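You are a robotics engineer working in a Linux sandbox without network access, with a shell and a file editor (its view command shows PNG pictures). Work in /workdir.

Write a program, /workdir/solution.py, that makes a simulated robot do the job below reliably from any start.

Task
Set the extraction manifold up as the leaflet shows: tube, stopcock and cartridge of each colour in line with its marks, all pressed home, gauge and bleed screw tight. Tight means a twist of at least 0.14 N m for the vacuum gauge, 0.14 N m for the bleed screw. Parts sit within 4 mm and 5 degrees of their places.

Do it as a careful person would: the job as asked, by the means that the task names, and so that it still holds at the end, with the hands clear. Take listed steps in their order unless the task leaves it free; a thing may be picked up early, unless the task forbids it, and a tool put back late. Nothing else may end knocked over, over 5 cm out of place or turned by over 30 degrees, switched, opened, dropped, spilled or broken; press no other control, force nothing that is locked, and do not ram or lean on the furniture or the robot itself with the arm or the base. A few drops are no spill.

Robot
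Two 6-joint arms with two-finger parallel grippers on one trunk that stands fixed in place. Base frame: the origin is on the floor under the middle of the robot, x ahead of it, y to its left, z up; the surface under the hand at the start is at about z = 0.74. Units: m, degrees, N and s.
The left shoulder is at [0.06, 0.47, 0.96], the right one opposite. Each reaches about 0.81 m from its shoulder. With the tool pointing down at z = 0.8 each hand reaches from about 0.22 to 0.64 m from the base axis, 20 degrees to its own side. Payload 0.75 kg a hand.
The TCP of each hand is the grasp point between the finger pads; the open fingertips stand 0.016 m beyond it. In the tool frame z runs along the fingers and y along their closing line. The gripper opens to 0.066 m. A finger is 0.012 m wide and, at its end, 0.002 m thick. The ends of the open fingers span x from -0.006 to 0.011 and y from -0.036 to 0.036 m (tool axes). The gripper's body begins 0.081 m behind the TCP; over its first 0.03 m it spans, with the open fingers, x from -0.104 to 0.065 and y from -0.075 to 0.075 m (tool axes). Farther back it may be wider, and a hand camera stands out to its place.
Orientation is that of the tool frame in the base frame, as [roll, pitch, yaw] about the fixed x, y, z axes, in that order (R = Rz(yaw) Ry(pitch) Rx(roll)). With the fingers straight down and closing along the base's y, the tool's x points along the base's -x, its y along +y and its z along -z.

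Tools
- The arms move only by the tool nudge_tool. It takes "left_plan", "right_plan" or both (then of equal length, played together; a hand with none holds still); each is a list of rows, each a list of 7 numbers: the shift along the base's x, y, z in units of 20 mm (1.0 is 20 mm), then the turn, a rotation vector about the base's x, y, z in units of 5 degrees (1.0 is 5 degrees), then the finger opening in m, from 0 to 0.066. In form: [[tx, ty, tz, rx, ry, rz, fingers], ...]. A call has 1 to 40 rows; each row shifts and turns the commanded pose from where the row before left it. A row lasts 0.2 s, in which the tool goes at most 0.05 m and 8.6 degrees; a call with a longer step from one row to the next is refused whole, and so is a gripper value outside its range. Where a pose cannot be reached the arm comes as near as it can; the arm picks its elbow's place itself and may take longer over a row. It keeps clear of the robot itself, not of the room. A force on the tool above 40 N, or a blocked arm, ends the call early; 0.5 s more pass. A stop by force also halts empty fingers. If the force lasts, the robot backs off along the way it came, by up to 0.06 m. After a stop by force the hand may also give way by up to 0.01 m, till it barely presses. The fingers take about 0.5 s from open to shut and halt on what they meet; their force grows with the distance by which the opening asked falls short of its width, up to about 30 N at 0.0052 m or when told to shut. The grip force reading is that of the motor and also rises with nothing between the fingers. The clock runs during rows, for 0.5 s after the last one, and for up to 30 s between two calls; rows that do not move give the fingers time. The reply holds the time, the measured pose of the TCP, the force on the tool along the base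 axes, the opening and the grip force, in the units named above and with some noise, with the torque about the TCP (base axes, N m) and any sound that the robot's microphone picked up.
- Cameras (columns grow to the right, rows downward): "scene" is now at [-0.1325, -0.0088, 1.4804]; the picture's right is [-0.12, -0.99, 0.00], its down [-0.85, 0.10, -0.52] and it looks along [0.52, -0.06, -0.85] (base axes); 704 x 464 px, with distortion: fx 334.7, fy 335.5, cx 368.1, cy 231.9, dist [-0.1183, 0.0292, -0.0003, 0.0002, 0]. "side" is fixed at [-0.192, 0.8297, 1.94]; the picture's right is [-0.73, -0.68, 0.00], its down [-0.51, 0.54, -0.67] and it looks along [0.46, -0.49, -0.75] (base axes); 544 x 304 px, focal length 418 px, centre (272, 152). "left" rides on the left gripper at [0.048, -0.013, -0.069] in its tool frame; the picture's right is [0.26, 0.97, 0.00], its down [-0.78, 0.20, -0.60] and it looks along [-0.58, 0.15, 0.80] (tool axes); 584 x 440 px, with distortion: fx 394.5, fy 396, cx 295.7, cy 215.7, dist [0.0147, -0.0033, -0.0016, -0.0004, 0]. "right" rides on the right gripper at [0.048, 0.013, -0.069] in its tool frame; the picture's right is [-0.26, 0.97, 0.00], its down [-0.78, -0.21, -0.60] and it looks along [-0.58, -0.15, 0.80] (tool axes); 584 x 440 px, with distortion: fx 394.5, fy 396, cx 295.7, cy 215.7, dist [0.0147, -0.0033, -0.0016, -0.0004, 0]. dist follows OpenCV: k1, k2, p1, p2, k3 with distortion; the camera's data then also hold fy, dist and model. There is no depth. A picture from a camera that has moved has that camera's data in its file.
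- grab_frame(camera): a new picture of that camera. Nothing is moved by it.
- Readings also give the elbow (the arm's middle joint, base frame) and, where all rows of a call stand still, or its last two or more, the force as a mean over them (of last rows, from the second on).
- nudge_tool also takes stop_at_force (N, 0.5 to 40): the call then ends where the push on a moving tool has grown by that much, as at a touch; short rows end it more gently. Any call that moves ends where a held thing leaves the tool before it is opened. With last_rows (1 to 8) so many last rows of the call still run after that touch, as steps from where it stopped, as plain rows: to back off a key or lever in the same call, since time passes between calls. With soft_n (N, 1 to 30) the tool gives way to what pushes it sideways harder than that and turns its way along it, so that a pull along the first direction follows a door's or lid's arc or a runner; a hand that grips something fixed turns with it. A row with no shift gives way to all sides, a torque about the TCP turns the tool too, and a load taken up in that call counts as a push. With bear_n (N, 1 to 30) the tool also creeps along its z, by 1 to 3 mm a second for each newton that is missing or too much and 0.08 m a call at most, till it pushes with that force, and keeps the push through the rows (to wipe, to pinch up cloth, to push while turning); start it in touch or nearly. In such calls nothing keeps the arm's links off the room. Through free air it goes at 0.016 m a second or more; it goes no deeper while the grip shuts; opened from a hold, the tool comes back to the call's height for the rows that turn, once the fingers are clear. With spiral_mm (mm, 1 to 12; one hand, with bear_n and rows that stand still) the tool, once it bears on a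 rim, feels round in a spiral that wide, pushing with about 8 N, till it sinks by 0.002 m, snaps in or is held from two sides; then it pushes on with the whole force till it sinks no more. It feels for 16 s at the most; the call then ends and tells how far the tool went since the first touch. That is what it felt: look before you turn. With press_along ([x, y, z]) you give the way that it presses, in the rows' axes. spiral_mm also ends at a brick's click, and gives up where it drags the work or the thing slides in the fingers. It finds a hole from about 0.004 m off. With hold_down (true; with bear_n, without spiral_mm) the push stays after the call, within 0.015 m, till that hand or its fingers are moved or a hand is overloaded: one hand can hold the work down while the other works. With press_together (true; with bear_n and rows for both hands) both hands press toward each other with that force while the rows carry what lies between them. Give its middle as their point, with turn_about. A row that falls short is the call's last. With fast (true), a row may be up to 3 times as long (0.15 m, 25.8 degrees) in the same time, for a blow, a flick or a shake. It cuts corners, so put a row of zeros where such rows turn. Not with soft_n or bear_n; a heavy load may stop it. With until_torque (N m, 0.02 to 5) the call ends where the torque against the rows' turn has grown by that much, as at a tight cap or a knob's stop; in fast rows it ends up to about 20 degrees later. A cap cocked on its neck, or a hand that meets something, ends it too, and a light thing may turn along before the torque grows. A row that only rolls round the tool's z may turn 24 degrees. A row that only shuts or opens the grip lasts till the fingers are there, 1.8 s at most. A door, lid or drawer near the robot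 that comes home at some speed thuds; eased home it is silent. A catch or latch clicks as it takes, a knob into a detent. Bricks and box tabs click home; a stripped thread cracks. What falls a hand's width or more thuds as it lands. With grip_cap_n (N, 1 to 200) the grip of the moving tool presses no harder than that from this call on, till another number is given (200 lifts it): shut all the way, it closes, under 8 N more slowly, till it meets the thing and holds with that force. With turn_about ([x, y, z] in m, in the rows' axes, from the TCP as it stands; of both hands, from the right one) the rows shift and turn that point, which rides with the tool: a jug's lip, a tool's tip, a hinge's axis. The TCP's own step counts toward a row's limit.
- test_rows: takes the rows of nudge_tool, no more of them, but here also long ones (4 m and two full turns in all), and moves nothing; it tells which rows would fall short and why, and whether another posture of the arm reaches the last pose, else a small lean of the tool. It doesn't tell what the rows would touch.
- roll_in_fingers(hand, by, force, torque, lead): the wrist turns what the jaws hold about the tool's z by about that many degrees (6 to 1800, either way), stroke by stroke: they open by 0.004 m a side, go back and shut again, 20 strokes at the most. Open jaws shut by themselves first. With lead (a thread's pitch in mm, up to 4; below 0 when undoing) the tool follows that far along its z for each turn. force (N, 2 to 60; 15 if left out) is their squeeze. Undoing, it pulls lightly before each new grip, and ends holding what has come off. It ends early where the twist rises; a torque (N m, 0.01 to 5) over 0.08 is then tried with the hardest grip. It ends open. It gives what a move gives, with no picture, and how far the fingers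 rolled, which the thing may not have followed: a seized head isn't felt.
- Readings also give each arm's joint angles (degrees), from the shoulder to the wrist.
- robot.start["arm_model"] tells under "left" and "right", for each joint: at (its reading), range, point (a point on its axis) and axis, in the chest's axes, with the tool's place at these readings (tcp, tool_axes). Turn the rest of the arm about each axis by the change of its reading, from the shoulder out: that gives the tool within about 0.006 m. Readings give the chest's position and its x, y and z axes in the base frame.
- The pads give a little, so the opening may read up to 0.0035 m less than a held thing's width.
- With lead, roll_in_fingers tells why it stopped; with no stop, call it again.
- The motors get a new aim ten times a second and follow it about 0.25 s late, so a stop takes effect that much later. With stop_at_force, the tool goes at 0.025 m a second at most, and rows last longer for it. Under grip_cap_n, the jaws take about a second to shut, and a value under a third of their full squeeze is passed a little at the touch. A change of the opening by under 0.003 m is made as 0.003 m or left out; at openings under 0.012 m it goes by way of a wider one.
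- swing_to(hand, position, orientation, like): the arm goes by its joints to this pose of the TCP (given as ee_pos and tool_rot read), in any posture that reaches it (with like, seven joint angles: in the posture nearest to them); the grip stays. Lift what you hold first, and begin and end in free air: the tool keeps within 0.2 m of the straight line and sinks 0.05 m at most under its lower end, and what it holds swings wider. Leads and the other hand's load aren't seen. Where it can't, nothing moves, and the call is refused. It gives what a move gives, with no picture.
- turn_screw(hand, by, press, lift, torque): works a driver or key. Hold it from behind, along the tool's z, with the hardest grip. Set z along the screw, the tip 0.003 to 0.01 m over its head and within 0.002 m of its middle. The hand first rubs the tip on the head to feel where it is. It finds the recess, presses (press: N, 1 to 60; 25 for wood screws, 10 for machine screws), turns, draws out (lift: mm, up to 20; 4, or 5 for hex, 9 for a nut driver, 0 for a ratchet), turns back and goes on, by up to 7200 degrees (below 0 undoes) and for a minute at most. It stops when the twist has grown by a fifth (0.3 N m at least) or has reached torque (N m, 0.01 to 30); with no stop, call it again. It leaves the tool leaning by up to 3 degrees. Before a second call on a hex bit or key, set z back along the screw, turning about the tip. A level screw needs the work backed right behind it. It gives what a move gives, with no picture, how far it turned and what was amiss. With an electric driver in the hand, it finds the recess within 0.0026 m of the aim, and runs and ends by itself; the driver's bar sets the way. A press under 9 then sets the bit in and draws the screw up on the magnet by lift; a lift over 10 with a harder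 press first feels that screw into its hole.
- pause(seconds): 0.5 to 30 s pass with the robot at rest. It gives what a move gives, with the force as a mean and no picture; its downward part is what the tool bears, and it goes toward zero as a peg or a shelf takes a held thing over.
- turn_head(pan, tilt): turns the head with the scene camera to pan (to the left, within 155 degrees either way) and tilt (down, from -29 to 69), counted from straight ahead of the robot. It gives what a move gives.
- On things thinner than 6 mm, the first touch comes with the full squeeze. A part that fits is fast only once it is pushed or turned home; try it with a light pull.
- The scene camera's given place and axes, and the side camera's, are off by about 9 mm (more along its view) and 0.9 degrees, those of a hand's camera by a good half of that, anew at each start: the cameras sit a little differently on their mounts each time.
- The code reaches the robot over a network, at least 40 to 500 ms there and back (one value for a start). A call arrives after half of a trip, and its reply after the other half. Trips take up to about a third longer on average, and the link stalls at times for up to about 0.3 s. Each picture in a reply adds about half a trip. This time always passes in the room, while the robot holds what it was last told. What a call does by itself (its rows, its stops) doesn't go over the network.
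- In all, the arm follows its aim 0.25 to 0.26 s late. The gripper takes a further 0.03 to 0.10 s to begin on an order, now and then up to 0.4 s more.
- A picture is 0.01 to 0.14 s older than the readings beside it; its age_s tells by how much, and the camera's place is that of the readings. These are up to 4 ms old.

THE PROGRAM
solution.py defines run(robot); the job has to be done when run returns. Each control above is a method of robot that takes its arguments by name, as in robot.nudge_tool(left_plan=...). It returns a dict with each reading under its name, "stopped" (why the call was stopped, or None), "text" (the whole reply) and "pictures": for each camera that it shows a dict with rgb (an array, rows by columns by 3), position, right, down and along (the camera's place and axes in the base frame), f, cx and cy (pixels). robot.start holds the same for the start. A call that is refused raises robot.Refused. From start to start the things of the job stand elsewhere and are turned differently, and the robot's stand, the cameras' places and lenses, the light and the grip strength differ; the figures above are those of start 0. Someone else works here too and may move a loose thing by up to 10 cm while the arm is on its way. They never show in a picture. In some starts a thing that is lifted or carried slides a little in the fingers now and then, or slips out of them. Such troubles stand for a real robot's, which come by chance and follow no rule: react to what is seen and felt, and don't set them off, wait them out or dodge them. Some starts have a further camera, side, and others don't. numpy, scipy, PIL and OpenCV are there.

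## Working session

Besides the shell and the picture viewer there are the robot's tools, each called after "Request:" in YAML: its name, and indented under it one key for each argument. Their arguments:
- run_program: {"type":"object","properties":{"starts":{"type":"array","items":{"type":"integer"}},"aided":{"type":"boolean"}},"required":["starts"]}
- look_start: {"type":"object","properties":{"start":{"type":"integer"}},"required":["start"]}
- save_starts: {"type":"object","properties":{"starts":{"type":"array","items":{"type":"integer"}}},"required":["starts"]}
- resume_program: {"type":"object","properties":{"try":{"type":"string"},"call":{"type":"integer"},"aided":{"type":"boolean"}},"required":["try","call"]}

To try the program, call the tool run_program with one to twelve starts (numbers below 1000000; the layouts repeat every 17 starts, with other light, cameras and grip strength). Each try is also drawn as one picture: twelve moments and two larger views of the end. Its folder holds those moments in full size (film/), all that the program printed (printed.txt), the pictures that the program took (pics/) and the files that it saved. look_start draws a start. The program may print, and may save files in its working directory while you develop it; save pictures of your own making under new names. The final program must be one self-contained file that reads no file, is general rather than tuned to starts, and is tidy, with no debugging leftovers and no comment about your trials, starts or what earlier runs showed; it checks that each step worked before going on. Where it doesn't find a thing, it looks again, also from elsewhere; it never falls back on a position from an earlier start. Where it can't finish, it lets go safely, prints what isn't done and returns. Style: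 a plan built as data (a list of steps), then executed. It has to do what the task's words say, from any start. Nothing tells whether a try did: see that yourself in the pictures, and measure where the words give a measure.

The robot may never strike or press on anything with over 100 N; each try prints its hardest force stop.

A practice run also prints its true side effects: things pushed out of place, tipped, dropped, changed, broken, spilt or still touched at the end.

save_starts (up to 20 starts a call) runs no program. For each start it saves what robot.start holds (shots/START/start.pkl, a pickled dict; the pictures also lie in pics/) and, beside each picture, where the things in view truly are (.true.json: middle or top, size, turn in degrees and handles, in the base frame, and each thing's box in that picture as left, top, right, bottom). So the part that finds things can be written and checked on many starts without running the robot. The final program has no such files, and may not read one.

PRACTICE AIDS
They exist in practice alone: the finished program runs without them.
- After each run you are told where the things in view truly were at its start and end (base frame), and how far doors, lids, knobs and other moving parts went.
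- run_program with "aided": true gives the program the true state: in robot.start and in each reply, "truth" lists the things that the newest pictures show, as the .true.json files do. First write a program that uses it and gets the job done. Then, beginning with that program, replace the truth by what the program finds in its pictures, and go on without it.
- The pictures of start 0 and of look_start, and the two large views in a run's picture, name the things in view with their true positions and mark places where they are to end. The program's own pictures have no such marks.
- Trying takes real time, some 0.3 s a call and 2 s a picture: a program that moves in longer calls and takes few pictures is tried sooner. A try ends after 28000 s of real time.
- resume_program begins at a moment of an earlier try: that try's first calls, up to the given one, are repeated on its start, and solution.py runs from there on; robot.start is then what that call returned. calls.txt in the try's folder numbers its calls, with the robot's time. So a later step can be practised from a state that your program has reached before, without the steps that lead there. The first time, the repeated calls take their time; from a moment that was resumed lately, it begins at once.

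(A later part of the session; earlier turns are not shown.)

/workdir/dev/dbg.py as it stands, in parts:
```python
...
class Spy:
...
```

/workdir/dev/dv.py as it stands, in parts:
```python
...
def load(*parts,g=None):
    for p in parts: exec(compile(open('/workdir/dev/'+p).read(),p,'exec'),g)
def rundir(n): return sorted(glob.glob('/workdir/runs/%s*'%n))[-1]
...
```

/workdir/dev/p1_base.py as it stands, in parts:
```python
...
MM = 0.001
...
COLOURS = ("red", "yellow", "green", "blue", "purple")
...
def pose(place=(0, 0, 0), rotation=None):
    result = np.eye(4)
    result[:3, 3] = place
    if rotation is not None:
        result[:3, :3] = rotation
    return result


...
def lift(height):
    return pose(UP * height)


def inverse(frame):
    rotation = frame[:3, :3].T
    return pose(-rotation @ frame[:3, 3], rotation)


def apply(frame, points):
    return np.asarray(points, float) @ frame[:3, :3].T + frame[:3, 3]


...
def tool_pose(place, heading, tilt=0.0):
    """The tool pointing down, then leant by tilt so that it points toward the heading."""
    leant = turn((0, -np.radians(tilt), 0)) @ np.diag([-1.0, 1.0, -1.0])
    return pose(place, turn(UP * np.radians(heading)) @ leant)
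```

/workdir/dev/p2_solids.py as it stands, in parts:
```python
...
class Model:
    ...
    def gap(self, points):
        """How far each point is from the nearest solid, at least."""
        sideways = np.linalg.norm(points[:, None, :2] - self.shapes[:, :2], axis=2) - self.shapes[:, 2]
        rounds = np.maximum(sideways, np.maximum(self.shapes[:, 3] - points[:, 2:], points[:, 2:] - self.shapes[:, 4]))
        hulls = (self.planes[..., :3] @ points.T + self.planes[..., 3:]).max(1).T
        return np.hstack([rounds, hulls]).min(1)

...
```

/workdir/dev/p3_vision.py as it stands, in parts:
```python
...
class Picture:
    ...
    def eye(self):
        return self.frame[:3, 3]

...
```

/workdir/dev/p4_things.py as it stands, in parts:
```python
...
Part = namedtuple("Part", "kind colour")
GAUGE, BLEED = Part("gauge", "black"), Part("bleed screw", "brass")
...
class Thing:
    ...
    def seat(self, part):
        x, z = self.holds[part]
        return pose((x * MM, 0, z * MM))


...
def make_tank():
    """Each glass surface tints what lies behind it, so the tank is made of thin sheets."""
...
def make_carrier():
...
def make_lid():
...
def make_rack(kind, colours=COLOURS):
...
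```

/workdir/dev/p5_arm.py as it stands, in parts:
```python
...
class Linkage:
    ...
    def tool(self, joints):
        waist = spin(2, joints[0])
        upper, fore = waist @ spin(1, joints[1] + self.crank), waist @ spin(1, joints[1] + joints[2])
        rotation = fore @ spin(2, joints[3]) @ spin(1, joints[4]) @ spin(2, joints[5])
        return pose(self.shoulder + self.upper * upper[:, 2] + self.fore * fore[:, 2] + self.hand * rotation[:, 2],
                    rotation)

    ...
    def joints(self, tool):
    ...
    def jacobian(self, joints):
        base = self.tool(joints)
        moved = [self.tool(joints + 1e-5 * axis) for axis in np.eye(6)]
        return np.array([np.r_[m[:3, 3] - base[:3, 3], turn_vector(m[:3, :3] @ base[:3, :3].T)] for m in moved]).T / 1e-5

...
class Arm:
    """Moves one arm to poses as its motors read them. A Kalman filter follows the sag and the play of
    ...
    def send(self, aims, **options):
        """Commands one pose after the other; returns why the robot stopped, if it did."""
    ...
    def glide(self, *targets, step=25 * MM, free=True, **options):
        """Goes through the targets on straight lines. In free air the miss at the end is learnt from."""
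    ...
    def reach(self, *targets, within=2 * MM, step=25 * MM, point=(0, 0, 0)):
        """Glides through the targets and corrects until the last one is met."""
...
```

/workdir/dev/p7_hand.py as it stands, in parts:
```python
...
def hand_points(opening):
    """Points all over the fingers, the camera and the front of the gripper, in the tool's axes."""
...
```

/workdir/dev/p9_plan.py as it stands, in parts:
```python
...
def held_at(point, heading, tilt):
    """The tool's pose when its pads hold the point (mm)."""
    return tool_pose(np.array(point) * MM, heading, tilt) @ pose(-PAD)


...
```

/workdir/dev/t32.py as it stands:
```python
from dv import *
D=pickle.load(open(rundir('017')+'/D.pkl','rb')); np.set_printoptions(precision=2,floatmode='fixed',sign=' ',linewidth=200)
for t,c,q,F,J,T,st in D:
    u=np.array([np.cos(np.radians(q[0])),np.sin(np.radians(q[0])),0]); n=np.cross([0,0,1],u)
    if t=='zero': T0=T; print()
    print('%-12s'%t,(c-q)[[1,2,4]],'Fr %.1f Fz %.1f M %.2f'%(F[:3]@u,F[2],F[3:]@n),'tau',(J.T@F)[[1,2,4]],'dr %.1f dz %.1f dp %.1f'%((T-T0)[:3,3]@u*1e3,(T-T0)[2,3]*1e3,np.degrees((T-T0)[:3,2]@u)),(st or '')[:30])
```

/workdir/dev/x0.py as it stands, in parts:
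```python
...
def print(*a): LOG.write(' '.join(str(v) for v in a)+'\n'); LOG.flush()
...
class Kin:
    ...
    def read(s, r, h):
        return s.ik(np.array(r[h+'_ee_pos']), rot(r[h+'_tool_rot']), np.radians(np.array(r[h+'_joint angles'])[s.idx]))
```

```bash
cd /workdir/dev; python t32.py; grep -v miss ../runs/017_start15/log.txt | cut -c1-330 | sed -n 1,30p
```

```text
zero         [ 0.74 -1.03 -0.40] Fr -15.9 Fz 14.9 M 0.60 tau [-5.06  1.15  2.86] dr 0.0 dz 0.0 dp 0.0 
(1, 0, 0)    [ 2.73 -1.12 -0.10] Fr -23.1 Fz 28.8 M 0.56 tau [-11.91  -0.91   3.44] dr 0.4 dz -0.3 dp 0.2 
(2, 0, 0)    [ 4.71 -0.92 -0.48] Fr -9.9 Fz 0.2 M -0.24 tau [ 1.62  2.98  1.65] dr 0.3 dz 0.2 dp -0.0 stopped in row 3 (right hand):

zero         [ 0.29  0.07 -0.56] Fr -9.1 Fz 15.6 M -0.01 tau [-5.39  0.08  1.81] dr 0.0 dz 0.0 dp 0.0 
(1, 0, 0)    [ 2.24  0.10 -0.53] Fr -13.4 Fz 30.4 M -0.02 tau [-11.39  -1.59   2.65] dr 0.1 dz -0.3 dp 0.0 
(2, 0, 0)    [ 4.25  0.17 -0.72] Fr 1.5 Fz 5.8 M -0.04 tau [-3.04 -1.95 -0.34] dr 0.0 dz 0.1 dp -0.1 stopped in row 4 (right hand):

zero         [ 0.63 -0.86 -0.26] Fr -17.7 Fz 12.7 M 0.44 tau [-4.13  1.78  1.81] dr 0.0 dz 0.0 dp 0.0 
(1, 0, 0)    [ 2.40 -0.66  0.17] Fr -26.2 Fz 26.9 M 0.39 tau [-11.53  -0.59   1.43] dr 1.6 dz -0.4 dp 0.3 
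(2, 0, 0)    [ 4.47 -0.58 -0.17] Fr -10.1 Fz 5.3 M -0.14 tau [-1.52  1.30  0.86] dr 1.3 dz 0.1 dp 0.2 stopped in row 3 (right hand):
[1 4s]     nudge l 19 send<glide<reach<run  F [ 9.4 -0.3  3.1] w66.0 z1035.8 
[2 9s]     nudge r 18 send<glide<reach<run  F [-11.9 -16.8  -4.2] w0.0 z943.0 
[3 12s]     nudge r 9 send<glide<reach<run  F [2.5 3.5 4. ] w0.0 z778.4 
[4 13s]     nudge r 3 send<glide<reach<run  F [-4.  -5.8  2.6] w0.0 z773.3 
[5 16s]     nudge r 7 send<glide<run  F [-13.2 -18.7  14.8] w0.0 z759.4 
[6 17s]     nudge r 3 send<cmd<run  F [ -9.4 -12.8  14.9] w0.0 z759.4 
[7 19s]     nudge r 6 send<cmd<run  F [-13.3 -18.9  28.8] w0.0 z759.1 
[8 21s]     nudge r 6 send<cmd<run  F [-5.5 -8.2  0.2] w0.0 z759.6 stopped in row 3 (right hand): the force on the tool passed its limit at 40 N (the readings are from after the stop); the commanded pose is now the measured one stops so far: 1, the hardest at 40 N stopped in row 3 (right hand): the force on the tool passed its l
[9 23s]     nudge r 8 send<glide<reach<run  F [-0.7 -1.2 -6.6] w0.0 z889.3  stops so far: 1, the hardest at 40 N
[10 26s]     nudge r 8 send<glide<reach<run  F [ 8.  10.8  0.5] w0.0 z954.7  stops so far: 1, the hardest at 40 N
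[11 29s]     nudge r 10 send<glide<reach<run  F [2.7 2.5 3.6] w0.0 z773.6  stops so far: 1, the hardest at 40 N
[12 30s]     nudge r 3 send<glide<reach<run  F [ 4.   5.3 -5.6] w0.0 z776.0  stops so far: 1, the hardest at 40 N
[13 32s]     nudge r 7 send<glide<run  F [-4.3 -8.5 13.4] w0.0 z755.7  stops so far: 1, the hardest at 40 N
[14 34s]     nudge r 3 send<cmd<run  F [-4.2 -8.3 15.6] w0.0 z755.7  stops so far: 1, the hardest at 40 N
[15 36s]     nudge r 6 send<cmd<run  F [ -7.4 -11.2  30.4] w0.0 z755.4  stops so far: 1, the hardest at 40 N
[16 38s]     nudge r 6 send<cmd<run  F [1.4 0.8 5.8] w0.0 z755.8 stopped in row 4 (right hand): the force on the tool passed its limit at 40 N (the readings are from after the stop); the commanded pose is now the measured one stops so far: 2, the hardest at 40 N stopped in row 4 (right hand): the force on the tool passed its lim
[17 40s]     nudge r 8 send<glide<reach<run  F [ 0.  -1.7 -5.7] w0.0 z896.6  stops so far: 2, the hardest at 40 N
[18 43s]     nudge r 10 send<glide<reach<run  F [-6.2 -8.3  1.2] w0.0 z947.3  stops so far: 2, the hardest at 40 N
[19 46s]     nudge r 9 send<glide<reach<run  F [-3.3 -4.1  3.4] w0.0 z771.4  stops so far: 2, the hardest at 40 N
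[20 47s]     nudge r 3 send<glide<reach<run  F [-0.7 -1.  -4.2] w0.0 z776.2  stops so far: 2, the hardest at 40 N
[21 49s]     nudge r 3 send<glide<reach<run  F [ 7.7 11.6 -6.1] w0.0 z774.2  stops so far: 2, the hardest at 40 N
[22 51s]     nudge r 7 send<glide<run  F [-10.6 -16.   13.6] w0.0 z762.6  stops so far: 2, the hardest at 40 N
[23 52s]     nudge r 3 send<cmd<run  F [-10.  -14.6  12.7] w0.0 z762.5  stops so far: 2, the hardest at 40 N
[24 55s]     nudge r 6 send<cmd<run  F [-14.  -22.2  26.9] w0.0 z762.1  stops so far: 2, the hardest at 40 N
[25 56s]     nudge r 6 send<cmd<run  F [-6.4 -7.8  5.3] w0.0 z762.6 stopped in row 3 (right hand): the force on the tool passed its limit at 40 N (the readings are from after the stop); the commanded pose is now the measured one stops so far: 3, the hardest at 40 N stopped in row 3 (right hand): the force on the tool passed its 
[26 58s]     nudge r 8 send<glide<reach<run  F [-1.  -2.  -5.7] w0.0 z894.2  stops so far: 3, the hardest at 40 N
```

```bash
cd /workdir/dev; cat > e12.py <<'E'
def run(robot):
    robot=Spy(robot); a=Arm(robot,'right'); D=[]; rng=np.random.default_rng(0)
    def cmd(qs,tag):
        st=a.send([a.linkage.tool(q) for q in qs]); r=a.reply
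        D.append((tag,np.degrees(qs[-1]),np.degrees(a.joints),np.r_[r['right_contact_force'],r['right_torque']],a.linkage.jacobian(a.joints),a.reading,st)); return st
    Arm(robot,'left').reach(tool_pose((0.3,0.47,1.03),0),within=0.03); a.opening=0
    for xy,tilt in(((0.42,0.0),15),((0.34,-0.1),0),((0.42,0.05),35)):
        hd=np.degrees(np.arctan2(xy[1]+0.47,xy[0]-0.06))
        a.reach(tool_pose((*xy,0.95),hd,tilt),within=0.01); a.reach(tool_pose((*xy,0.775),hd,tilt)); a.glide(tool_pose((*xy,0.755),hd,tilt),free=False,step=5*MM)
        q0=a.joints+np.radians([0,1.0,-0.3,0,0,0]); cmd([q0]*3,'zero')
        for d in((0,0,0),(0,0.6,0),(0,1.2,0),(0,1.8,0),(0,1.8,1),(0,1.8,2),(0,1.8,3),(0,1.2,3),(0,0.6,3),(0,0.6,1.5),(0,0.6,0),(0,0.6,-1.5),(0,0.6,-3),(0,0.6,0),(1,0.6,0),(1,1.2,0),(1,1.8,0),(1,1.8,1.5),(1,2.4,1.5),(2,2.4,1.5),(2,3,1.5),(2,3,3),(1,1.5,1),(0,0,0)):
            q=q0+np.radians([0,d[0],d[1],0,d[2],0]); last=a.linkage.joints(a.aim)
            if cmd([last+(q-last)*t for t in(.33,.67,1,1,1,1)],str(d)): break
        a.reach(tool_pose((*xy,0.9),hd,tilt),within=0.02)
    _pk.dump(D,open('D.pkl','wb'))
E
sed -i "s/rundir('017')/rundir('018')/" t32.py; ./mk.sh p1_base.py p2_solids.py p3_vision.py p5_arm.py dbg.py e12.py
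```

```text
(no output)
```

Request:
run_program:
  starts: [15]
  aided: true

```text
start 15: the program ran to its end; ended at 142 s after 66 calls; force stops 3, the hardest at 47 N; side effects: none; picture: runs/018_start15/film.png
truly, at the start (base frame, m): manifold tank middle [0.589, -0.06, 0.787], turned 84.0 degrees; tube carrier middle [0.326, 0.31, 0.782], turned -92.0 degrees; manifold lid middle [0.354, -0.283, 0.765], turned -93.0 degrees; red collection tube middle [0.409, 0.193, 0.781], turned -95.0 degrees; yellow collection tube middle [0.42, 0.303, 0.781], turned -95.0 degrees; green collection tube middle [0.406, 0.156, 0.781], turned -95.0 degrees; blue collection tube middle [0.416, 0.266, 0.781], turned -95.0 degrees; purple collection tube middle [0.413, 0.229, 0.781], turned -95.0 degrees; red stopcock middle [0.486, -0.346, 0.766], turned -93.0 degrees; red cartridge middle [0.554, 0.249, 0.781], turned -57.0 degrees; yellow stopcock middle [0.484, -0.383, 0.766], turned -93.0 degrees; yellow cartridge middle [0.614, 0.155, 0.781], turned -57.0 degrees; green stopcock middle [0.49, -0.272, 0.766], turned -93.0 degrees; green cartridge middle [0.574, 0.218, 0.781], turned -57.0 degrees; blue stopcock middle [0.482, -0.42, 0.766], turned -93.0 degrees; blue cartridge middle [0.534, 0.28, 0.781], turned -57.0 degrees
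truly, at the end (base frame, m): manifold tank middle [0.589, -0.06, 0.787], turned 84.0 degrees; tube carrier middle [0.326, 0.31, 0.782], turned -92.0 degrees; manifold lid middle [0.354, -0.285, 0.765], turned -92.0 degrees; red collection tube middle [0.409, 0.193, 0.781], turned -95.0 degrees; yellow collection tube middle [0.42, 0.303, 0.781], turned -95.0 degrees; green collection tube middle [0.406, 0.156, 0.781], turned -95.0 degrees; blue collection tube middle [0.416, 0.266, 0.781], turned -95.0 degrees; purple collection tube middle [0.413, 0.229, 0.781], turned -95.0 degrees; red stopcock middle [0.486, -0.346, 0.766], turned -93.0 degrees; red cartridge middle [0.554, 0.249, 0.781], turned -57.0 degrees; yellow stopcock middle [0.484, -0.383, 0.766], turned -93.0 degrees; yellow cartridge middle [0.614, 0.155, 0.781], turned -57.0 degrees; green stopcock middle [0.49, -0.272, 0.766], turned -93.0 degrees; green cartridge middle [0.574, 0.218, 0.781], turned -57.0 degrees; blue stopcock middle [0.482, -0.42, 0.766], turned -93.0 degrees; blue cartridge middle [0.534, 0.28, 0.781], turned -57.0 degrees
```

```bash
cd /workdir/dev; python t32.py
```

```text
zero         [ 1.13 -0.68  0.64] Fr 7.0 Fz 17.7 M 0.58 tau [-11.30  -7.37  -1.70] dr 0.0 dz 0.0 dp 0.0 
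(0, 0, 0)    [ 1.15 -0.70  0.65] Fr 5.9 Fz 18.1 M 0.52 tau [-11.39  -7.19  -1.58] dr -0.1 dz 0.0 dp -0.0 
(0, 0.6, 0)  [ 1.20 -0.24  0.83] Fr 10.5 Fz 15.8 M 0.48 tau [-11.00  -8.07  -2.40] dr -0.1 dz 0.0 dp 0.1 
(0, 1.2, 0)  [ 1.35  0.03  1.22] Fr 14.3 Fz 16.3 M 0.35 tau [-12.18  -9.64  -3.29] dr -0.2 dz 0.0 dp 0.3 
(0, 1.8, 0)  [ 1.50  0.29  1.60] Fr 17.7 Fz 17.4 M 0.35 tau [-13.51 -11.14  -4.01] dr -0.3 dz 0.1 dp 0.5 
(0, 1.8, 1)  [ 1.56  0.20  2.23] Fr 8.4 Fz 13.0 M -0.38 tau [-9.75 -7.33 -2.70] dr -1.9 dz -0.1 dp 0.1 
(0, 1.8, 2)  [ 1.64  0.22  2.04] Fr 5.5 Fz 13.0 M -0.43 tau [-9.17 -6.37 -2.15] dr -5.6 dz -0.3 dp -1.0 
(0, 1.8, 3)  [ 1.63  0.34  2.33] Fr 10.0 Fz 13.6 M -0.43 tau [-10.41  -8.05  -3.03] dr -7.3 dz -0.4 dp -1.5 
(0, 1.2, 3)  [ 1.54  0.02  1.54] Fr 0.6 Fz 13.1 M -0.38 tau [-8.15 -4.63 -1.09] dr -8.6 dz -0.4 dp -2.1 
(0, 0.6, 3)  [ 1.44 -0.38  1.34] Fr 0.1 Fz 13.9 M 0.06 tau [-8.07 -4.27 -0.59] dr -8.5 dz -0.5 dp -2.2 
(0, 0.6, 1.5) [ 1.39 -0.30 -0.19] Fr -8.5 Fz 22.3 M 0.58 tau [-10.73  -3.46   1.22] dr -8.3 dz -0.6 dp -2.2 
(0, 0.6, 0)  [ 1.40 -0.34 -1.26] Fr -19.5 Fz 24.3 M 0.93 tau [-9.37 -0.07  3.58] dr -7.0 dz -0.4 dp -1.8 
(0, 0.6, -1.5) [ 1.43 -0.30 -2.73] Fr -10.3 Fz 0.3 M -0.25 tau [ 1.64  3.12  1.74] dr -6.6 dz 0.2 dp -1.7 stopped in row 4 (right hand):

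zero         [ 0.99 -0.30  0.01] Fr -9.6 Fz 16.1 M -0.14 tau [-5.63  0.05  1.78] dr 0.0 dz 0.0 dp 0.0 
(0, 0, 0)    [ 0.94 -0.20 -0.14] Fr -10.4 Fz 16.9 M -0.16 tau [-5.86  0.15  1.93] dr 0.0 dz 0.0 dp -0.1 
(0, 0.6, 0)  [ 0.95  0.38 -0.13] Fr 2.7 Fz 17.3 M 0.28 tau [-8.28 -4.69 -0.25] dr -0.1 dz 0.0 dp -0.1 
(0, 1.2, 0)  [ 1.05  0.76  0.18] Fr 10.4 Fz 16.9 M 0.21 tau [-9.73 -7.73 -1.86] dr -0.1 dz 0.0 dp 0.1 
(0, 1.8, 0)  [ 1.21  1.04  0.65] Fr 17.1 Fz 15.2 M 0.20 tau [-10.33 -10.06  -3.24] dr -0.2 dz 0.0 dp 0.4 
(0, 1.8, 1)  [ 1.19  1.08  1.33] Fr 14.1 Fz 12.3 M -0.42 tau [-8.97 -8.78 -3.23] dr -1.1 dz 0.0 dp 0.1 
(0, 1.8, 2)  [ 1.24  0.89  0.97] Fr 10.4 Fz 11.3 M -0.47 tau [-7.75 -7.09 -2.49] dr -7.0 dz -0.3 dp -1.4 
(0, 1.8, 3)  [ 1.26  0.89  1.26] Fr 13.3 Fz 11.9 M -0.33 tau [-8.45 -8.22 -2.90] dr -9.4 dz -0.1 dp -2.1 
(0, 1.2, 3)  [ 1.23  0.30  0.87] Fr 3.4 Fz 12.2 M -0.20 tau [-6.40 -4.18 -0.76] dr -10.8 dz -0.2 dp -2.5 
(0, 0.6, 3)  [ 1.06  0.03  0.41] Fr -6.1 Fz 10.9 M -0.33 tau [-4.00 -0.23  1.00] dr -10.7 dz -0.2 dp -2.8 
(0, 0.6, 1.5) [ 1.02  0.09 -1.11] Fr -3.7 Fz 22.2 M 0.51 tau [-8.77 -2.78  1.48] dr -10.5 dz -0.3 dp -2.8 
(0, 0.6, 0)  [ 1.17 -0.23 -2.14] Fr -12.0 Fz 30.1 M 0.80 tau [-10.36  -0.92   3.46] dr -10.5 dz -0.4 dp -2.5 
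(0, 0.6, -1.5) [ 1.42 -0.62 -3.10] Fr 0.6 Fz 6.6 M 0.01 tau [-3.09 -1.65 -0.06] dr -10.5 dz 0.0 dp -2.1 stopped in row 5 (right hand):

zero         [ 0.90 -0.14 -0.06] Fr -11.2 Fz 17.3 M 0.42 tau [-8.37 -2.11  0.22] dr 0.0 dz 0.0 dp 0.0 
(0, 0, 0)    [ 0.89 -0.14 -0.05] Fr -11.9 Fz 18.0 M 0.38 tau [-8.72 -2.17  0.21] dr 0.0 dz -0.1 dp 0.0 
(0, 0.6, 0)  [ 0.91  0.37  0.12] Fr -1.2 Fz 18.3 M 0.55 tau [-10.87  -5.69  -1.40] dr 0.0 dz -0.1 dp 0.1 
(0, 1.2, 0)  [ 1.04  0.57  0.69] Fr -0.9 Fz 15.2 M -0.19 tau [-9.69 -5.41 -1.84] dr -0.3 dz 0.0 dp 0.3 
(0, 1.8, 0)  [ 1.08  1.05  0.87] Fr 1.7 Fz 16.1 M -0.18 tau [-10.75  -6.58  -2.35] dr -0.3 dz 0.0 dp 0.4 
(0, 1.8, 1)  [ 1.11  1.00  1.89] Fr 16.1 Fz 12.0 M -0.01 tau [-10.82  -9.74  -4.01] dr -0.4 dz 0.1 dp 0.4 
(0, 1.8, 2)  [ 1.23  1.04  2.03] Fr 9.6 Fz 11.5 M -0.53 tau [-9.72 -7.90 -3.42] dr -2.2 dz -0.1 dp -0.2 
(0, 1.8, 3)  [ 1.44  1.04  1.92] Fr 9.0 Fz 12.9 M -0.56 tau [-10.49  -8.21  -3.50] dr -4.7 dz 0.0 dp -0.9 
(0, 1.2, 3)  [ 1.45  0.62  1.33] Fr 1.9 Fz 13.2 M -0.47 tau [-9.18 -5.84 -2.27] dr -5.3 dz 0.1 dp -1.2 
(0, 0.6, 3)  [ 1.35  0.30  0.95] Fr -4.4 Fz 14.5 M -0.13 tau [-8.41 -3.84 -1.01] dr -5.1 dz 0.0 dp -1.4 
(0, 0.6, 1.5) [ 1.36  0.09 -0.05] Fr -9.0 Fz 24.1 M 0.74 tau [-12.69  -4.87  -0.48] dr -4.8 dz -0.2 dp -1.1 
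(0, 0.6, 0)  [ 1.22 -0.00 -0.42] Fr -12.8 Fz 20.4 M 0.64 tau [-9.76 -2.43  0.38] dr -2.6 dz -0.1 dp -0.4 
(0, 0.6, -1.5) [ 0.99 -0.21  0.12] Fr -10.9 Fz 17.4 M 0.27 tau [-8.68 -2.43 -0.08] dr 1.1 dz 0.2 dp 0.9 
(0, 0.6, -3) [ 0.81 -0.20 -0.41] Fr -18.5 Fz 17.1 M 0.53 tau [-6.75  0.45  1.38] dr 3.3 dz 0.3 dp 1.5 
(0, 0.6, 0)  [ 0.75  0.30  1.45] Fr -0.1 Fz 10.9 M -0.36 tau [-7.31 -4.30 -1.65] dr 2.8 dz 0.4 dp 1.0 
(1, 0.6, 0)  [ 1.68  0.46  1.25] Fr -2.5 Fz 14.9 M -0.43 tau [-9.46 -5.03 -1.81] dr 3.0 dz 0.3 dp 0.9 
(1, 1.2, 0)  [ 1.68  1.00  1.42] Fr 10.0 Fz 17.4 M 0.15 tau [-12.96  -9.54  -3.54] dr 3.0 dz 0.2 dp 1.0 
(1, 1.8, 0)  [ 1.73  1.45  1.62] Fr 20.6 Fz 15.7 M 0.13 tau [-13.98 -12.46  -5.04] dr 2.9 dz 0.2 dp 1.0 
(1, 1.8, 1.5) [ 1.91  1.45  2.14] Fr 13.8 Fz 15.0 M -0.65 tau [-12.93 -10.70  -4.64] dr 0.8 dz 0.2 dp 0.4 
(1, 2.4, 1.5) [ 1.96  1.94  2.20] Fr 24.8 Fz 15.7 M -0.18 tau [-15.08 -14.17  -6.02] dr 0.5 dz 0.2 dp 0.4 
(2, 2.4, 1.5) [ 2.96  1.90  2.24] Fr 27.2 Fz 20.5 M 0.04 tau [-18.40 -16.50  -6.77] dr 0.4 dz 0.0 dp 0.4 
(2, 3, 1.5)  [ 3.00  2.36  2.44] Fr 28.1 Fz 22.0 M 0.01 tau [-19.55 -17.36  -7.11] dr 0.3 dz 0.0 dp 0.5 
(2, 3, 3)    [ 3.14  2.28  3.68] Fr -9.8 Fz 2.3 M -0.23 tau [ 0.24  2.21  1.08] dr -0.5 dz 0.5 dp 0.3 stopped in row 3 (right hand):
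```

```bash
cd /workdir/dev; cat > t33.py <<'E'
from dv import *
from scipy.optimize import least_squares
D=pickle.load(open(rundir('018')+'/D.pkl','rb')); np.set_printoptions(precision=2,floatmode='fixed',sign=' ',linewidth=200)
rows=[];case=-1
for t,c,q,F,J,T,st in D:
    case+=t=='zero'
    if st: continue
    u=np.array([np.cos(np.radians(q[0])),np.sin(np.radians(q[0])),0]); n=np.cross([0,0,1],u)
    J2=np.array([u@J[:3,[1,2,4]],J[2,[1,2,4]]])
    rows.append((case,(c-q)[[1,2,4]],np.array([F[:3]@u,F[2]]),F[3:]@n,J2))
# direct regression per case
for k in range(3):
    R=[r for r in rows if r[0]==k]; A=np.array([np.r_[r[1],1] for r in R]); Y=np.array([np.r_[r[2],r[3]] for r in R])
    X,res,_,_=np.linalg.lstsq(A,Y,rcond=None); print('case',k,'\n',X.T,'rms',np.sqrt(res/len(R))); print(R[0][4])
def res(p):
    return np.concatenate([np.linalg.pinv(J2.T)@(-(p[:3]*d)+np.r_[p[3+2*k:5+2*k],0])-F for k,d,F,M,J2 in rows])
s=least_squares(res,np.r_[3,3,1,np.zeros(6)]); print(s.x,np.sqrt((s.fun**2).mean()))
E
python t33.py
```

```text
case 0 
 [[-68.01  24.21   8.06  94.67]
 [ -3.36   3.70  -3.86  25.93]
 [ -1.92   0.59  -0.36   3.37]] rms [ 2.17  1.12  0.12]
[[-0.20 -0.33 -0.19]
 [-0.59 -0.32 -0.05]]
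case 1 
 [[-0.31 19.19  0.68 -4.89]
 [ 3.84  2.59 -6.34 11.96]
 [-0.28  0.43 -0.48  0.22]] rms [ 1.52  1.14  0.13]
[[-0.20 -0.40 -0.20]
 [-0.46 -0.23  0.00]]
case 2 
 [[ -0.43  13.85   3.85 -10.15]
 [  5.09   2.37  -5.21  12.94]
 [  0.18   0.34  -0.64   0.19]] rms [ 2.87  1.15  0.21]
[[-0.20 -0.33 -0.16]
 [-0.64 -0.36 -0.12]]
[ 2.93  4.86  2.31 -6.70 -6.64 -4.61 -2.61 -6.92 -3.55] 3.820511312897074
```

```bash
cd /workdir/dev
cat t30.py; grep -E "fit|err|grip" ../runs/014_start0/log.txt | cut -c1-170 | sed -n 20,50p; python - <<'E'
import json,glob
f=sorted(glob.glob('/workdir/shots/*/pics/*scene*.true.json'))[0]
for t in json.load(open(f))[:5] if isinstance(json.load(open(f)),list) else list(json.load(open(f)).values())[0][:5]: print(t)
E
```

```text
from dv import *
load('p1_base.py','p2_solids.py','p3_vision.py','p4_things.py','p5_arm.py','p6_bench.py','p7_hand.py','p9_plan.py',g=globals())
M=pickle.load(open('maps.pkl','rb')); Hand.calibrate=lambda s,d:None
class Rb: start=pickle.load(open('/workdir/shots/0/start.pkl','rb'))
PH=[('carrier',),('tube',),('lid','gauge','bleed screw','stopcock','cartridge')]
def sim(s,mod=None):
    b=Bench(Rb); b.bare=M[s][0]
    for t,f in zip(b.things,M[s][1]): t.frame=f.copy()
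    if mod: mod(b)
    H=[Hand(Rb,h,b) for h in('left','right')]
    sc=1.3; im=cv2.resize(np.dstack([b.bare*110+40]*3).astype('uint8'),None,fx=sc,fy=sc,interpolation=cv2.INTER_NEAREST)
    f=lambda p:((np.array(p)[...,:2]-MAP_CENTRE+MAP_REACH)/MAP_CELL*sc*16)[...,::-1].astype('i')
    def draw(t,c): cv2.polylines(im,[f(apply(t.frame,t.outline()))],True,c,1,cv2.LINE_AA,4)
    for t in b.things: draw(t,(255,255,255) if t is b.tank else (0,0,0))
    o=[]; t0=time.time(); n=0
    try:
      for k,c in enumerate([(255,255,0),(0,255,255),(255,0,0)]):
        for leg in range(5):
            E=errands_for(b); n+=1; turned,mv=Stations(b,H).next_move([[e for kind in p for e in E[kind]] for p in PH[k:]])
            if turned: b.tank.frame=b.tank.frame@planar(0,0,180)
            if not mv: break
            hand,wall,fr=mv; o.append('%s%s %.0fmm %.0fdeg'%(hand.side[0],wall[:2],1e3*np.linalg.norm((fr[-1]-fr[0])[:2,3]),yaw_of(inverse(fr[0])@fr[-1]))); b.tank.move_to(fr[-1]); draw(b.tank,(0,120,0))
        E=errands_for(b); o.append('['+' '.join('%.2f'%max(float(e.effort(H,Stands.at(b.tank.frame))) for e in E[kind]) for kind in PH[k])+']'); draw(b.tank,c)
        if k==0: b.carrier.frame=b.tank.frame@lift(.006); b.tank.stack.append(b.carrier)
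      cv2.line(im,*[tuple(map(int,f(apply(b.tank.frame,p)))) for p in((-.068,-.02,0),(0,-.02,0))],(255,60,60),2,cv2.LINE_AA,4)
    except Trouble as e: o.append(str(e))
    print(s,'%.1fs'%((time.time()-t0)/n),*o,flush=True)
    im=np.ascontiguousarray(im[::-1,::-1][:,45:-45]); cv2.putText(im,str(s),(4,16),0,.6,(255,255,0)); return im
def shove(seed):
    def mod(b):
        r=np.random.default_rng(seed)
        for _ in range(200):
            t=[b.tank,b.tank,b.carrier,b.lid,*b.racks][r.integers(8)]; old=t.frame; a=r.uniform(0,6.28); t.frame=pose((0.09*np.cos(a),0.09*np.sin(a),0))@old
            if not (footprints([t],0.01)&(footprints([o for o in b.things if o is not t])|(1-b.bare))).any() and t.frame[0,3]<max(0.62,old[0,3]): print('  moved',t.name,end=' '); return
            t.frame=old
    return mod
if __name__=='__main__':
    k=int(sys.argv[1]); sheet([sim(s,shove(s+100*k) if k else None) for s in range(17)],5)
[18 31s]    fit p8 regard_load<look<run s0.62 w0.56 d1.70 n47 ch [ 0.   0.1 -0.1] [ 0.3  0.1 -0.2]
[18 31s]    fit p8 find<look<run s0.87 w0.66 d0.34 n435 ch [-7.7  7.1 -0.7] [-0.9  0.2 -0.8]
[20 33s]    fit p9 regard_load<look<run s0.62 w0.57 d1.68 n47 ch [ 0.  0. -0.] [ 0.1  0.  -0. ]
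[20 33s]    fit p9 find<look<run s0.92 w0.81 d0.31 n317 ch [-0.6 -0.7 -0.1] [ 0.1 -0.2 -0. ]
[20 33s] err (1.3 0.3 18.6|-0.2 0.2 -0.2) grip (1.1 0.2 31.8|-127.7 126.6 -1.4)
[23 36s]    fit p10 regard_load<look<run s0.60 w0.52 d1.69 n47 ch [-0.  0. -0.] [0.1 0.  0. ]
[23 36s]    fit p10 find<look<run s0.88 w0.67 d0.28 n381 ch [ 0.1 -0.4  0.1] [0.1 0.  0. ]
[23 36s] err (0.9 0.6 9.2|0.0 -0.0 -0.1) grip (1.1 0.2 31.8|-127.7 126.5 -1.5)
[25 38s]    fit p11 regard_load<look<run s0.53 w0.45 d1.70 n48 ch [ 0. -0.  0.] [-0.   0.1 -0. ]
[25 38s]    fit p11 find<look<run s0.91 w0.80 d0.26 n421 ch [-0.   0.2  0.1] [0.1 0.  0. ]
[25 38s] err (1.0 -1.0 2.3|-0.3 -0.1 0.1) grip (1.1 0.2 31.8|-127.8 126.5 -1.6)
[27 41s]    fit p12 regard_load<look<run s0.28 w0.13 d2.01 n36 ch [0.4 1.3 1.5] [ 0.1 -0.   0. ]
[27 41s]    fit p12 find<look<run s0.90 w0.72 d0.23 n441 ch [-1.7  2.6  0.2] [ 0.1 -0.1 -0.5]
[27 41s] err (-0.4 2.4 -14.8|1.2 0.6 0.7) grip (1.1 0.2 31.8|-127.8 126.5 -1.6)
[28 43s]     nudge r 1 send<grip<run  F [-0.4 -0.9  1.7] w23.6 z806.3  stops so far: 1, the hardest at 40 N
[30 45s]    fit p13 find<look<run s0.90 w0.70 d0.28 n401 ch [-1.1  0.4 -0.5] [-0.5  0.2 -0. ]
[32 48s]    fit p14 find<look<take<run s0.97 w0.94 d0.30 n287 ch [ 3.2 -3.6  0.5] [ 0.1 -0.1 -0.2]
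[36 53s]    fit p15 find<look<take<run s0.97 w0.94 d0.23 n334 ch [-0.  -0.3  0.4] [0.1 0.1 0. ]
[36 53s] err (-0.4 -0.2 2.5|-0.0 0.3 -0.1)
[39 57s]    fit p16 find<look<take<run s0.92 w0.82 d0.33 n335 ch [ 0.1 -0.7 -0. ] [0.3 0.  0. ]
[39 57s] err (-0.1 -0.5 1.6|0.1 0.3 0.2)
[40 58s]     nudge r 1 send<grip<take<run  F [4.4 0.6 0.8] w10.6 z780.4  stops so far: 1, the hardest at 40 N
[41 58s]    fit p17 regard_load<look<take<run s0.70 w0.70 d1.69 n46 ch [ 0.3 -0.2  0. ] [-0.  -0.2  0.2]
[41 58s]    fit p17 find<look<take<run s0.93 w0.62 d0.42 n277 ch [ 0.1  0.2 -0.1] [ 0.1 -0.1  0. ]
[41 58s] grip (1.3 -0.2 32.8|-127.1 127.0 -0.6)
[44 64s]    fit p18 regard_load<look<run s0.58 w0.45 d1.73 n47 ch [-0.   0.1  0. ] [0.3 0.1 0.1]
[44 64s]    fit p18 find<look<run s0.96 w0.92 d0.33 n371 ch [ 0.3  0.6 -0.4] [-0.7  0.1  0. ]
[46 66s]    fit p19 regard_load<look<run s0.59 w0.53 d1.72 n47 ch [ 0. -0. -0.] [ 0.1  0.1 -0. ]
[46 66s]    fit p19 find<look<run s0.95 w0.80 d0.35 n345 ch [-0.3 -0.4 -0.2] [ 0.3 -0.2  0. ]
[46 66s] err (0.4 1.5 20.6|-0.2 0.4 0.1) grip (1.0 -0.0 32.8|-126.9 127.0 -1.2)
[48 68s]    fit p20 regard_load<look<run s0.62 w0.45 d1.72 n47 ch [-0.  0. -0.] [ 0.1 -0.  -0. ]Traceback (most recent call last):
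  File "<stdin>", line 3, in <module>
TypeError: 'float' object is not subscriptable
```

```bash
cd /workdir/dev; cat > t34.py <<'E'
from dv import *
load('p1_base.py','p2_solids.py','p3_vision.py','p4_things.py','p5_arm.py','p6_bench.py','p7_hand.py','p9_plan.py',g=globals())
np.set_printoptions(precision=0,floatmode='fixed',sign=' ',linewidth=200)
def table(name,models,seat,height,opening,tilts):
    print(name,height,opening); H=np.arange(0,91,15); print('   ',H*1.)
    for t in tilts:
        print('%3d'%t,np.array([min(m.gap(apply(inverse(f)@seat@held_at((0,0,height),h,t),hand_points(opening*MM))).min() for m,f in models)*1e3 for h in H]))
tank,car,lid=make_tank(),make_carrier(),make_lid(); I=np.eye(4)
car.holds={Part('tube','red'):(34,4)}
table('tube seat',[(tank.walls,I),(car.model,lift(.006))],lift(.010),67,21,(0,8,16,24,32))
car.holds={}; table('tube seat near post',[(tank.walls,I),(car.model,lift(.006))],pose((-.068,0,.010)),67,21,(0,8,16,24,32))
for k,h,o,ts in(('tube',67,26,(0,12,24)),('cartridge',58,25,(0,10,20,28,35,42)),('cartridge',66,28,(0,10,20,28,35,42)),('stopcock',29,22,(0,10,20,28,35))):
    r=make_rack(k); p=Part(k,'green'); s=r.seat(p); r.holds.pop(p); table(k+' rack',[(r.model,I)],s,h,o,ts)
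lid.holds={Part('stopcock',c):((i-2)*34,42) for i,c in enumerate(COLOURS)}; lid.holds[Part('cartridge','blue')]=(34,70)
table('cart seat',[(lid.model,I)],lift(.07),58,20,(0,10,20,28,35,42))
table('cart seat',[(lid.model,I)],lift(.07),66,24,(0,10,20,28,35,42))
lid.holds={Part('stopcock','green'):(-34,42),GAUGE:(-116,42)}
table('stop seat',[(lid.model,I)],pose((-.068,0,.042)),29,17,(0,10,20,28,35))
E
python t34.py; python - <<'E'
import json,glob
f=sorted(glob.glob('/workdir/shots/*/pics/*scene*.true.json'))[0]
print(open(f).read()[:1500])
E
```

```text
tube seat 67 21
    [  0.  15.  30.  45.  60.  75.  90.]
  0 [ 7.  5.  4.  5.  3.  4.  5.]
  8 [ 6.  5.  3.  4.  4.  4.  5.]
 16 [ 6.  2.  2.  2.  2.  5.  5.]
 24 [ 3.  1. -1. -1. -0.  3.  6.]
 32 [ 1. -0. -3. -2. -2. -0.  3.]
tube seat near post 67 21
    [  0.  15.  30.  45.  60.  75.  90.]
  0 [ 7.  5.  4.  5.  7.  7.  8.]
  8 [ 6.  5.  3.  4.  5.  7.  8.]
 16 [ 6.  2.  2.  2.  2.  7.  8.]
 24 [ 3.  1. -1. -1. -0.  3.  7.]
 32 [ 2. -0. -3. -2. -2. -0.  3.]
tube rack 67 26
    [  0.  15.  30.  45.  60.  75.  90.]
  0 [ 19.  14.  12.   7.   4.   4.   6.]
 12 [ 17.  12.   9.   4.   3.   4.   6.]
 24 [ 13.   9.   5.   2.   1.   4.   6.]
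cartridge rack 58 25
    [  0.  15.  30.  45.  60.  75.  90.]
  0 [15. 11.  8.  4. -1.  1.  2.]
 10 [ 14.   9.   6.   2.   1.   1.   2.]
 20 [11.  6.  3. -0. -0.  2.  3.]
 28 [ 8.  4. -0. -0. -1.  1.  3.]
 35 [ 4.  0. -1. -3. -2.  1.  3.]
 42 [ 7. -0. -2. -4. -1. -1.  3.]
cartridge rack 66 28
    [  0.  15.  30.  45.  60.  75.  90.]
  0 [ 17.  13.  10.   6.   2.   2.   3.]
 10 [ 16.  11.   8.   4.   0.   2.   3.]
 20 [ 14.   9.   6.   2.   1.   2.   3.]
 28 [12.  7.  4. -0. -0.  2.  3.]
 35 [ 6.  5.  1.  0. -1.  2.  4.]
 42 [ 5.  2.  0. -0. -1.  2.  4.]
stopcock rack 29 22
    [  0.  15.  30.  45.  60.  75.  90.]
  0 [ 11.  11.  11.   8.   7.   8.   8.]
 10 [ 10.  10.  10.   6.   6.   7.   8.]
 20 [ 9.  9.  8.  4.  3.  7.  8.]
 28 [ 9.  9.  6.  3.  3.  6.  9.]
 35 [ 8.  6.  5.  2.  2.  6.  9.]
cart seat 58 20
    [  0.  15.  30.  45.  60.  75.  90.]
  0 [12.  9.  6.  2. -1.  1.  1.]
 10 [ 16.  12.   9.   4.   1.   1.   2.]
 20 [ 19.  16.  13.   8.   2.   2.   2.]
 28 [ 19.  16.  13.   9.   5.   3.   3.]
 35 [ 19.  16.  14.  10.   7.   3.   3.]
 42 [ 19.  16.  13.  10.   8.   4.   3.]
cart seat 66 24
    [  0.  15.  30.  45.  60.  75.  90.]
  0 [ 15.  11.   7.   3.   2.   2.   2.]
 10 [ 18.  14.  10.   5.   3.   3.   2.]
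 20 [ 20.  16.  13.   8.   4.   3.   2.]
 28 [ 19.  15.  12.   9.   5.   3.   2.]
 35 [ 18.  14.  12.   9.   6.   3.   3.]
 42 [ 17.  14.  12.   9.   6.   4.   3.]
stop seat 29 17
    [  0.  15.  30.  45.  60.  75.  90.]
  0 [ 11.  11.  10.   8.   6.   8.   8.]
 10 [ 10.  10.   8.   6.   6.   7.   8.]
 20 [ 9.  8.  6.  4.  4.  6.  8.]
 28 [ 9.  6.  5.  2.  2.  6.  8.]
 35 [ 7.  5.  3.  0.  1.  5.  8.]
{"time_s": 0.0, "things": [{"name": "manifold tank", "centre": [0.427, -0.066, 0.787], "size": [0.28, 0.078, 0.095], "yaw": -105.0, "tilt": 0, "foot_top_z": [0.74, 0.835], "box": [309, 158, 424, 216]}, {"name": "tube carrier", "centre": [0.434, 0.249, 0.782], "size": [0.265, 0.063, 0.084], "yaw": -80.0, "tilt": 0, "foot_top_z": [0.74, 0.824], "box": [198, 174, 302, 226]}, {"name": "manifold lid", "centre": [0.406, -0.397, 0.765], "size": [0.292, 0.078, 0.05], "yaw": -91.0, "tilt": 0, "foot_top_z": [0.74, 0.79], "box": [433, 172, 539, 207]}, {"name": "red collection tube", "centre": [0.573, 0.169, 0.781], "size": [0.016, 0.016, 0.075], "yaw": -76.0, "tilt": 0, "foot_top_z": [0.744, 0.819], "box": [274, 144, 283, 161]}, {"name": "yellow collection tube", "centre": [0.547, 0.277, 0.781], "size": [0.016, 0.016, 0.075], "yaw": -76.0, "tilt": 0, "foot_top_z": [0.744, 0.819], "box": [234, 154, 246, 171]}, {"name": "green collection tube", "centre": [0.582, 0.133, 0.781], "size": [0.016, 0.016, 0.075], "yaw": -76.0, "tilt": 0, "foot_top_z": [0.744, 0.819], "box": [287, 140, 296, 157]}, {"name": "blue collection tube", "centre": [0.556, 0.241, 0.781], "size": [0.016, 0.016, 0.075], "yaw": -76.0, "tilt": 0, "foot_top_z": [0.744, 0.819], "box": [248, 150, 258, 168]}, {"name": "purple collection tube", "centre": [0.565, 0.205, 0.781], "size": [0.016, 0.016, 0.075], "yaw": -76.0, "tilt":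 0, "foot_top_z": [0.744, 0.819], "box": [261, 147, 271, 164]}, {"name": "red stopcock", "centre": [0.5
```

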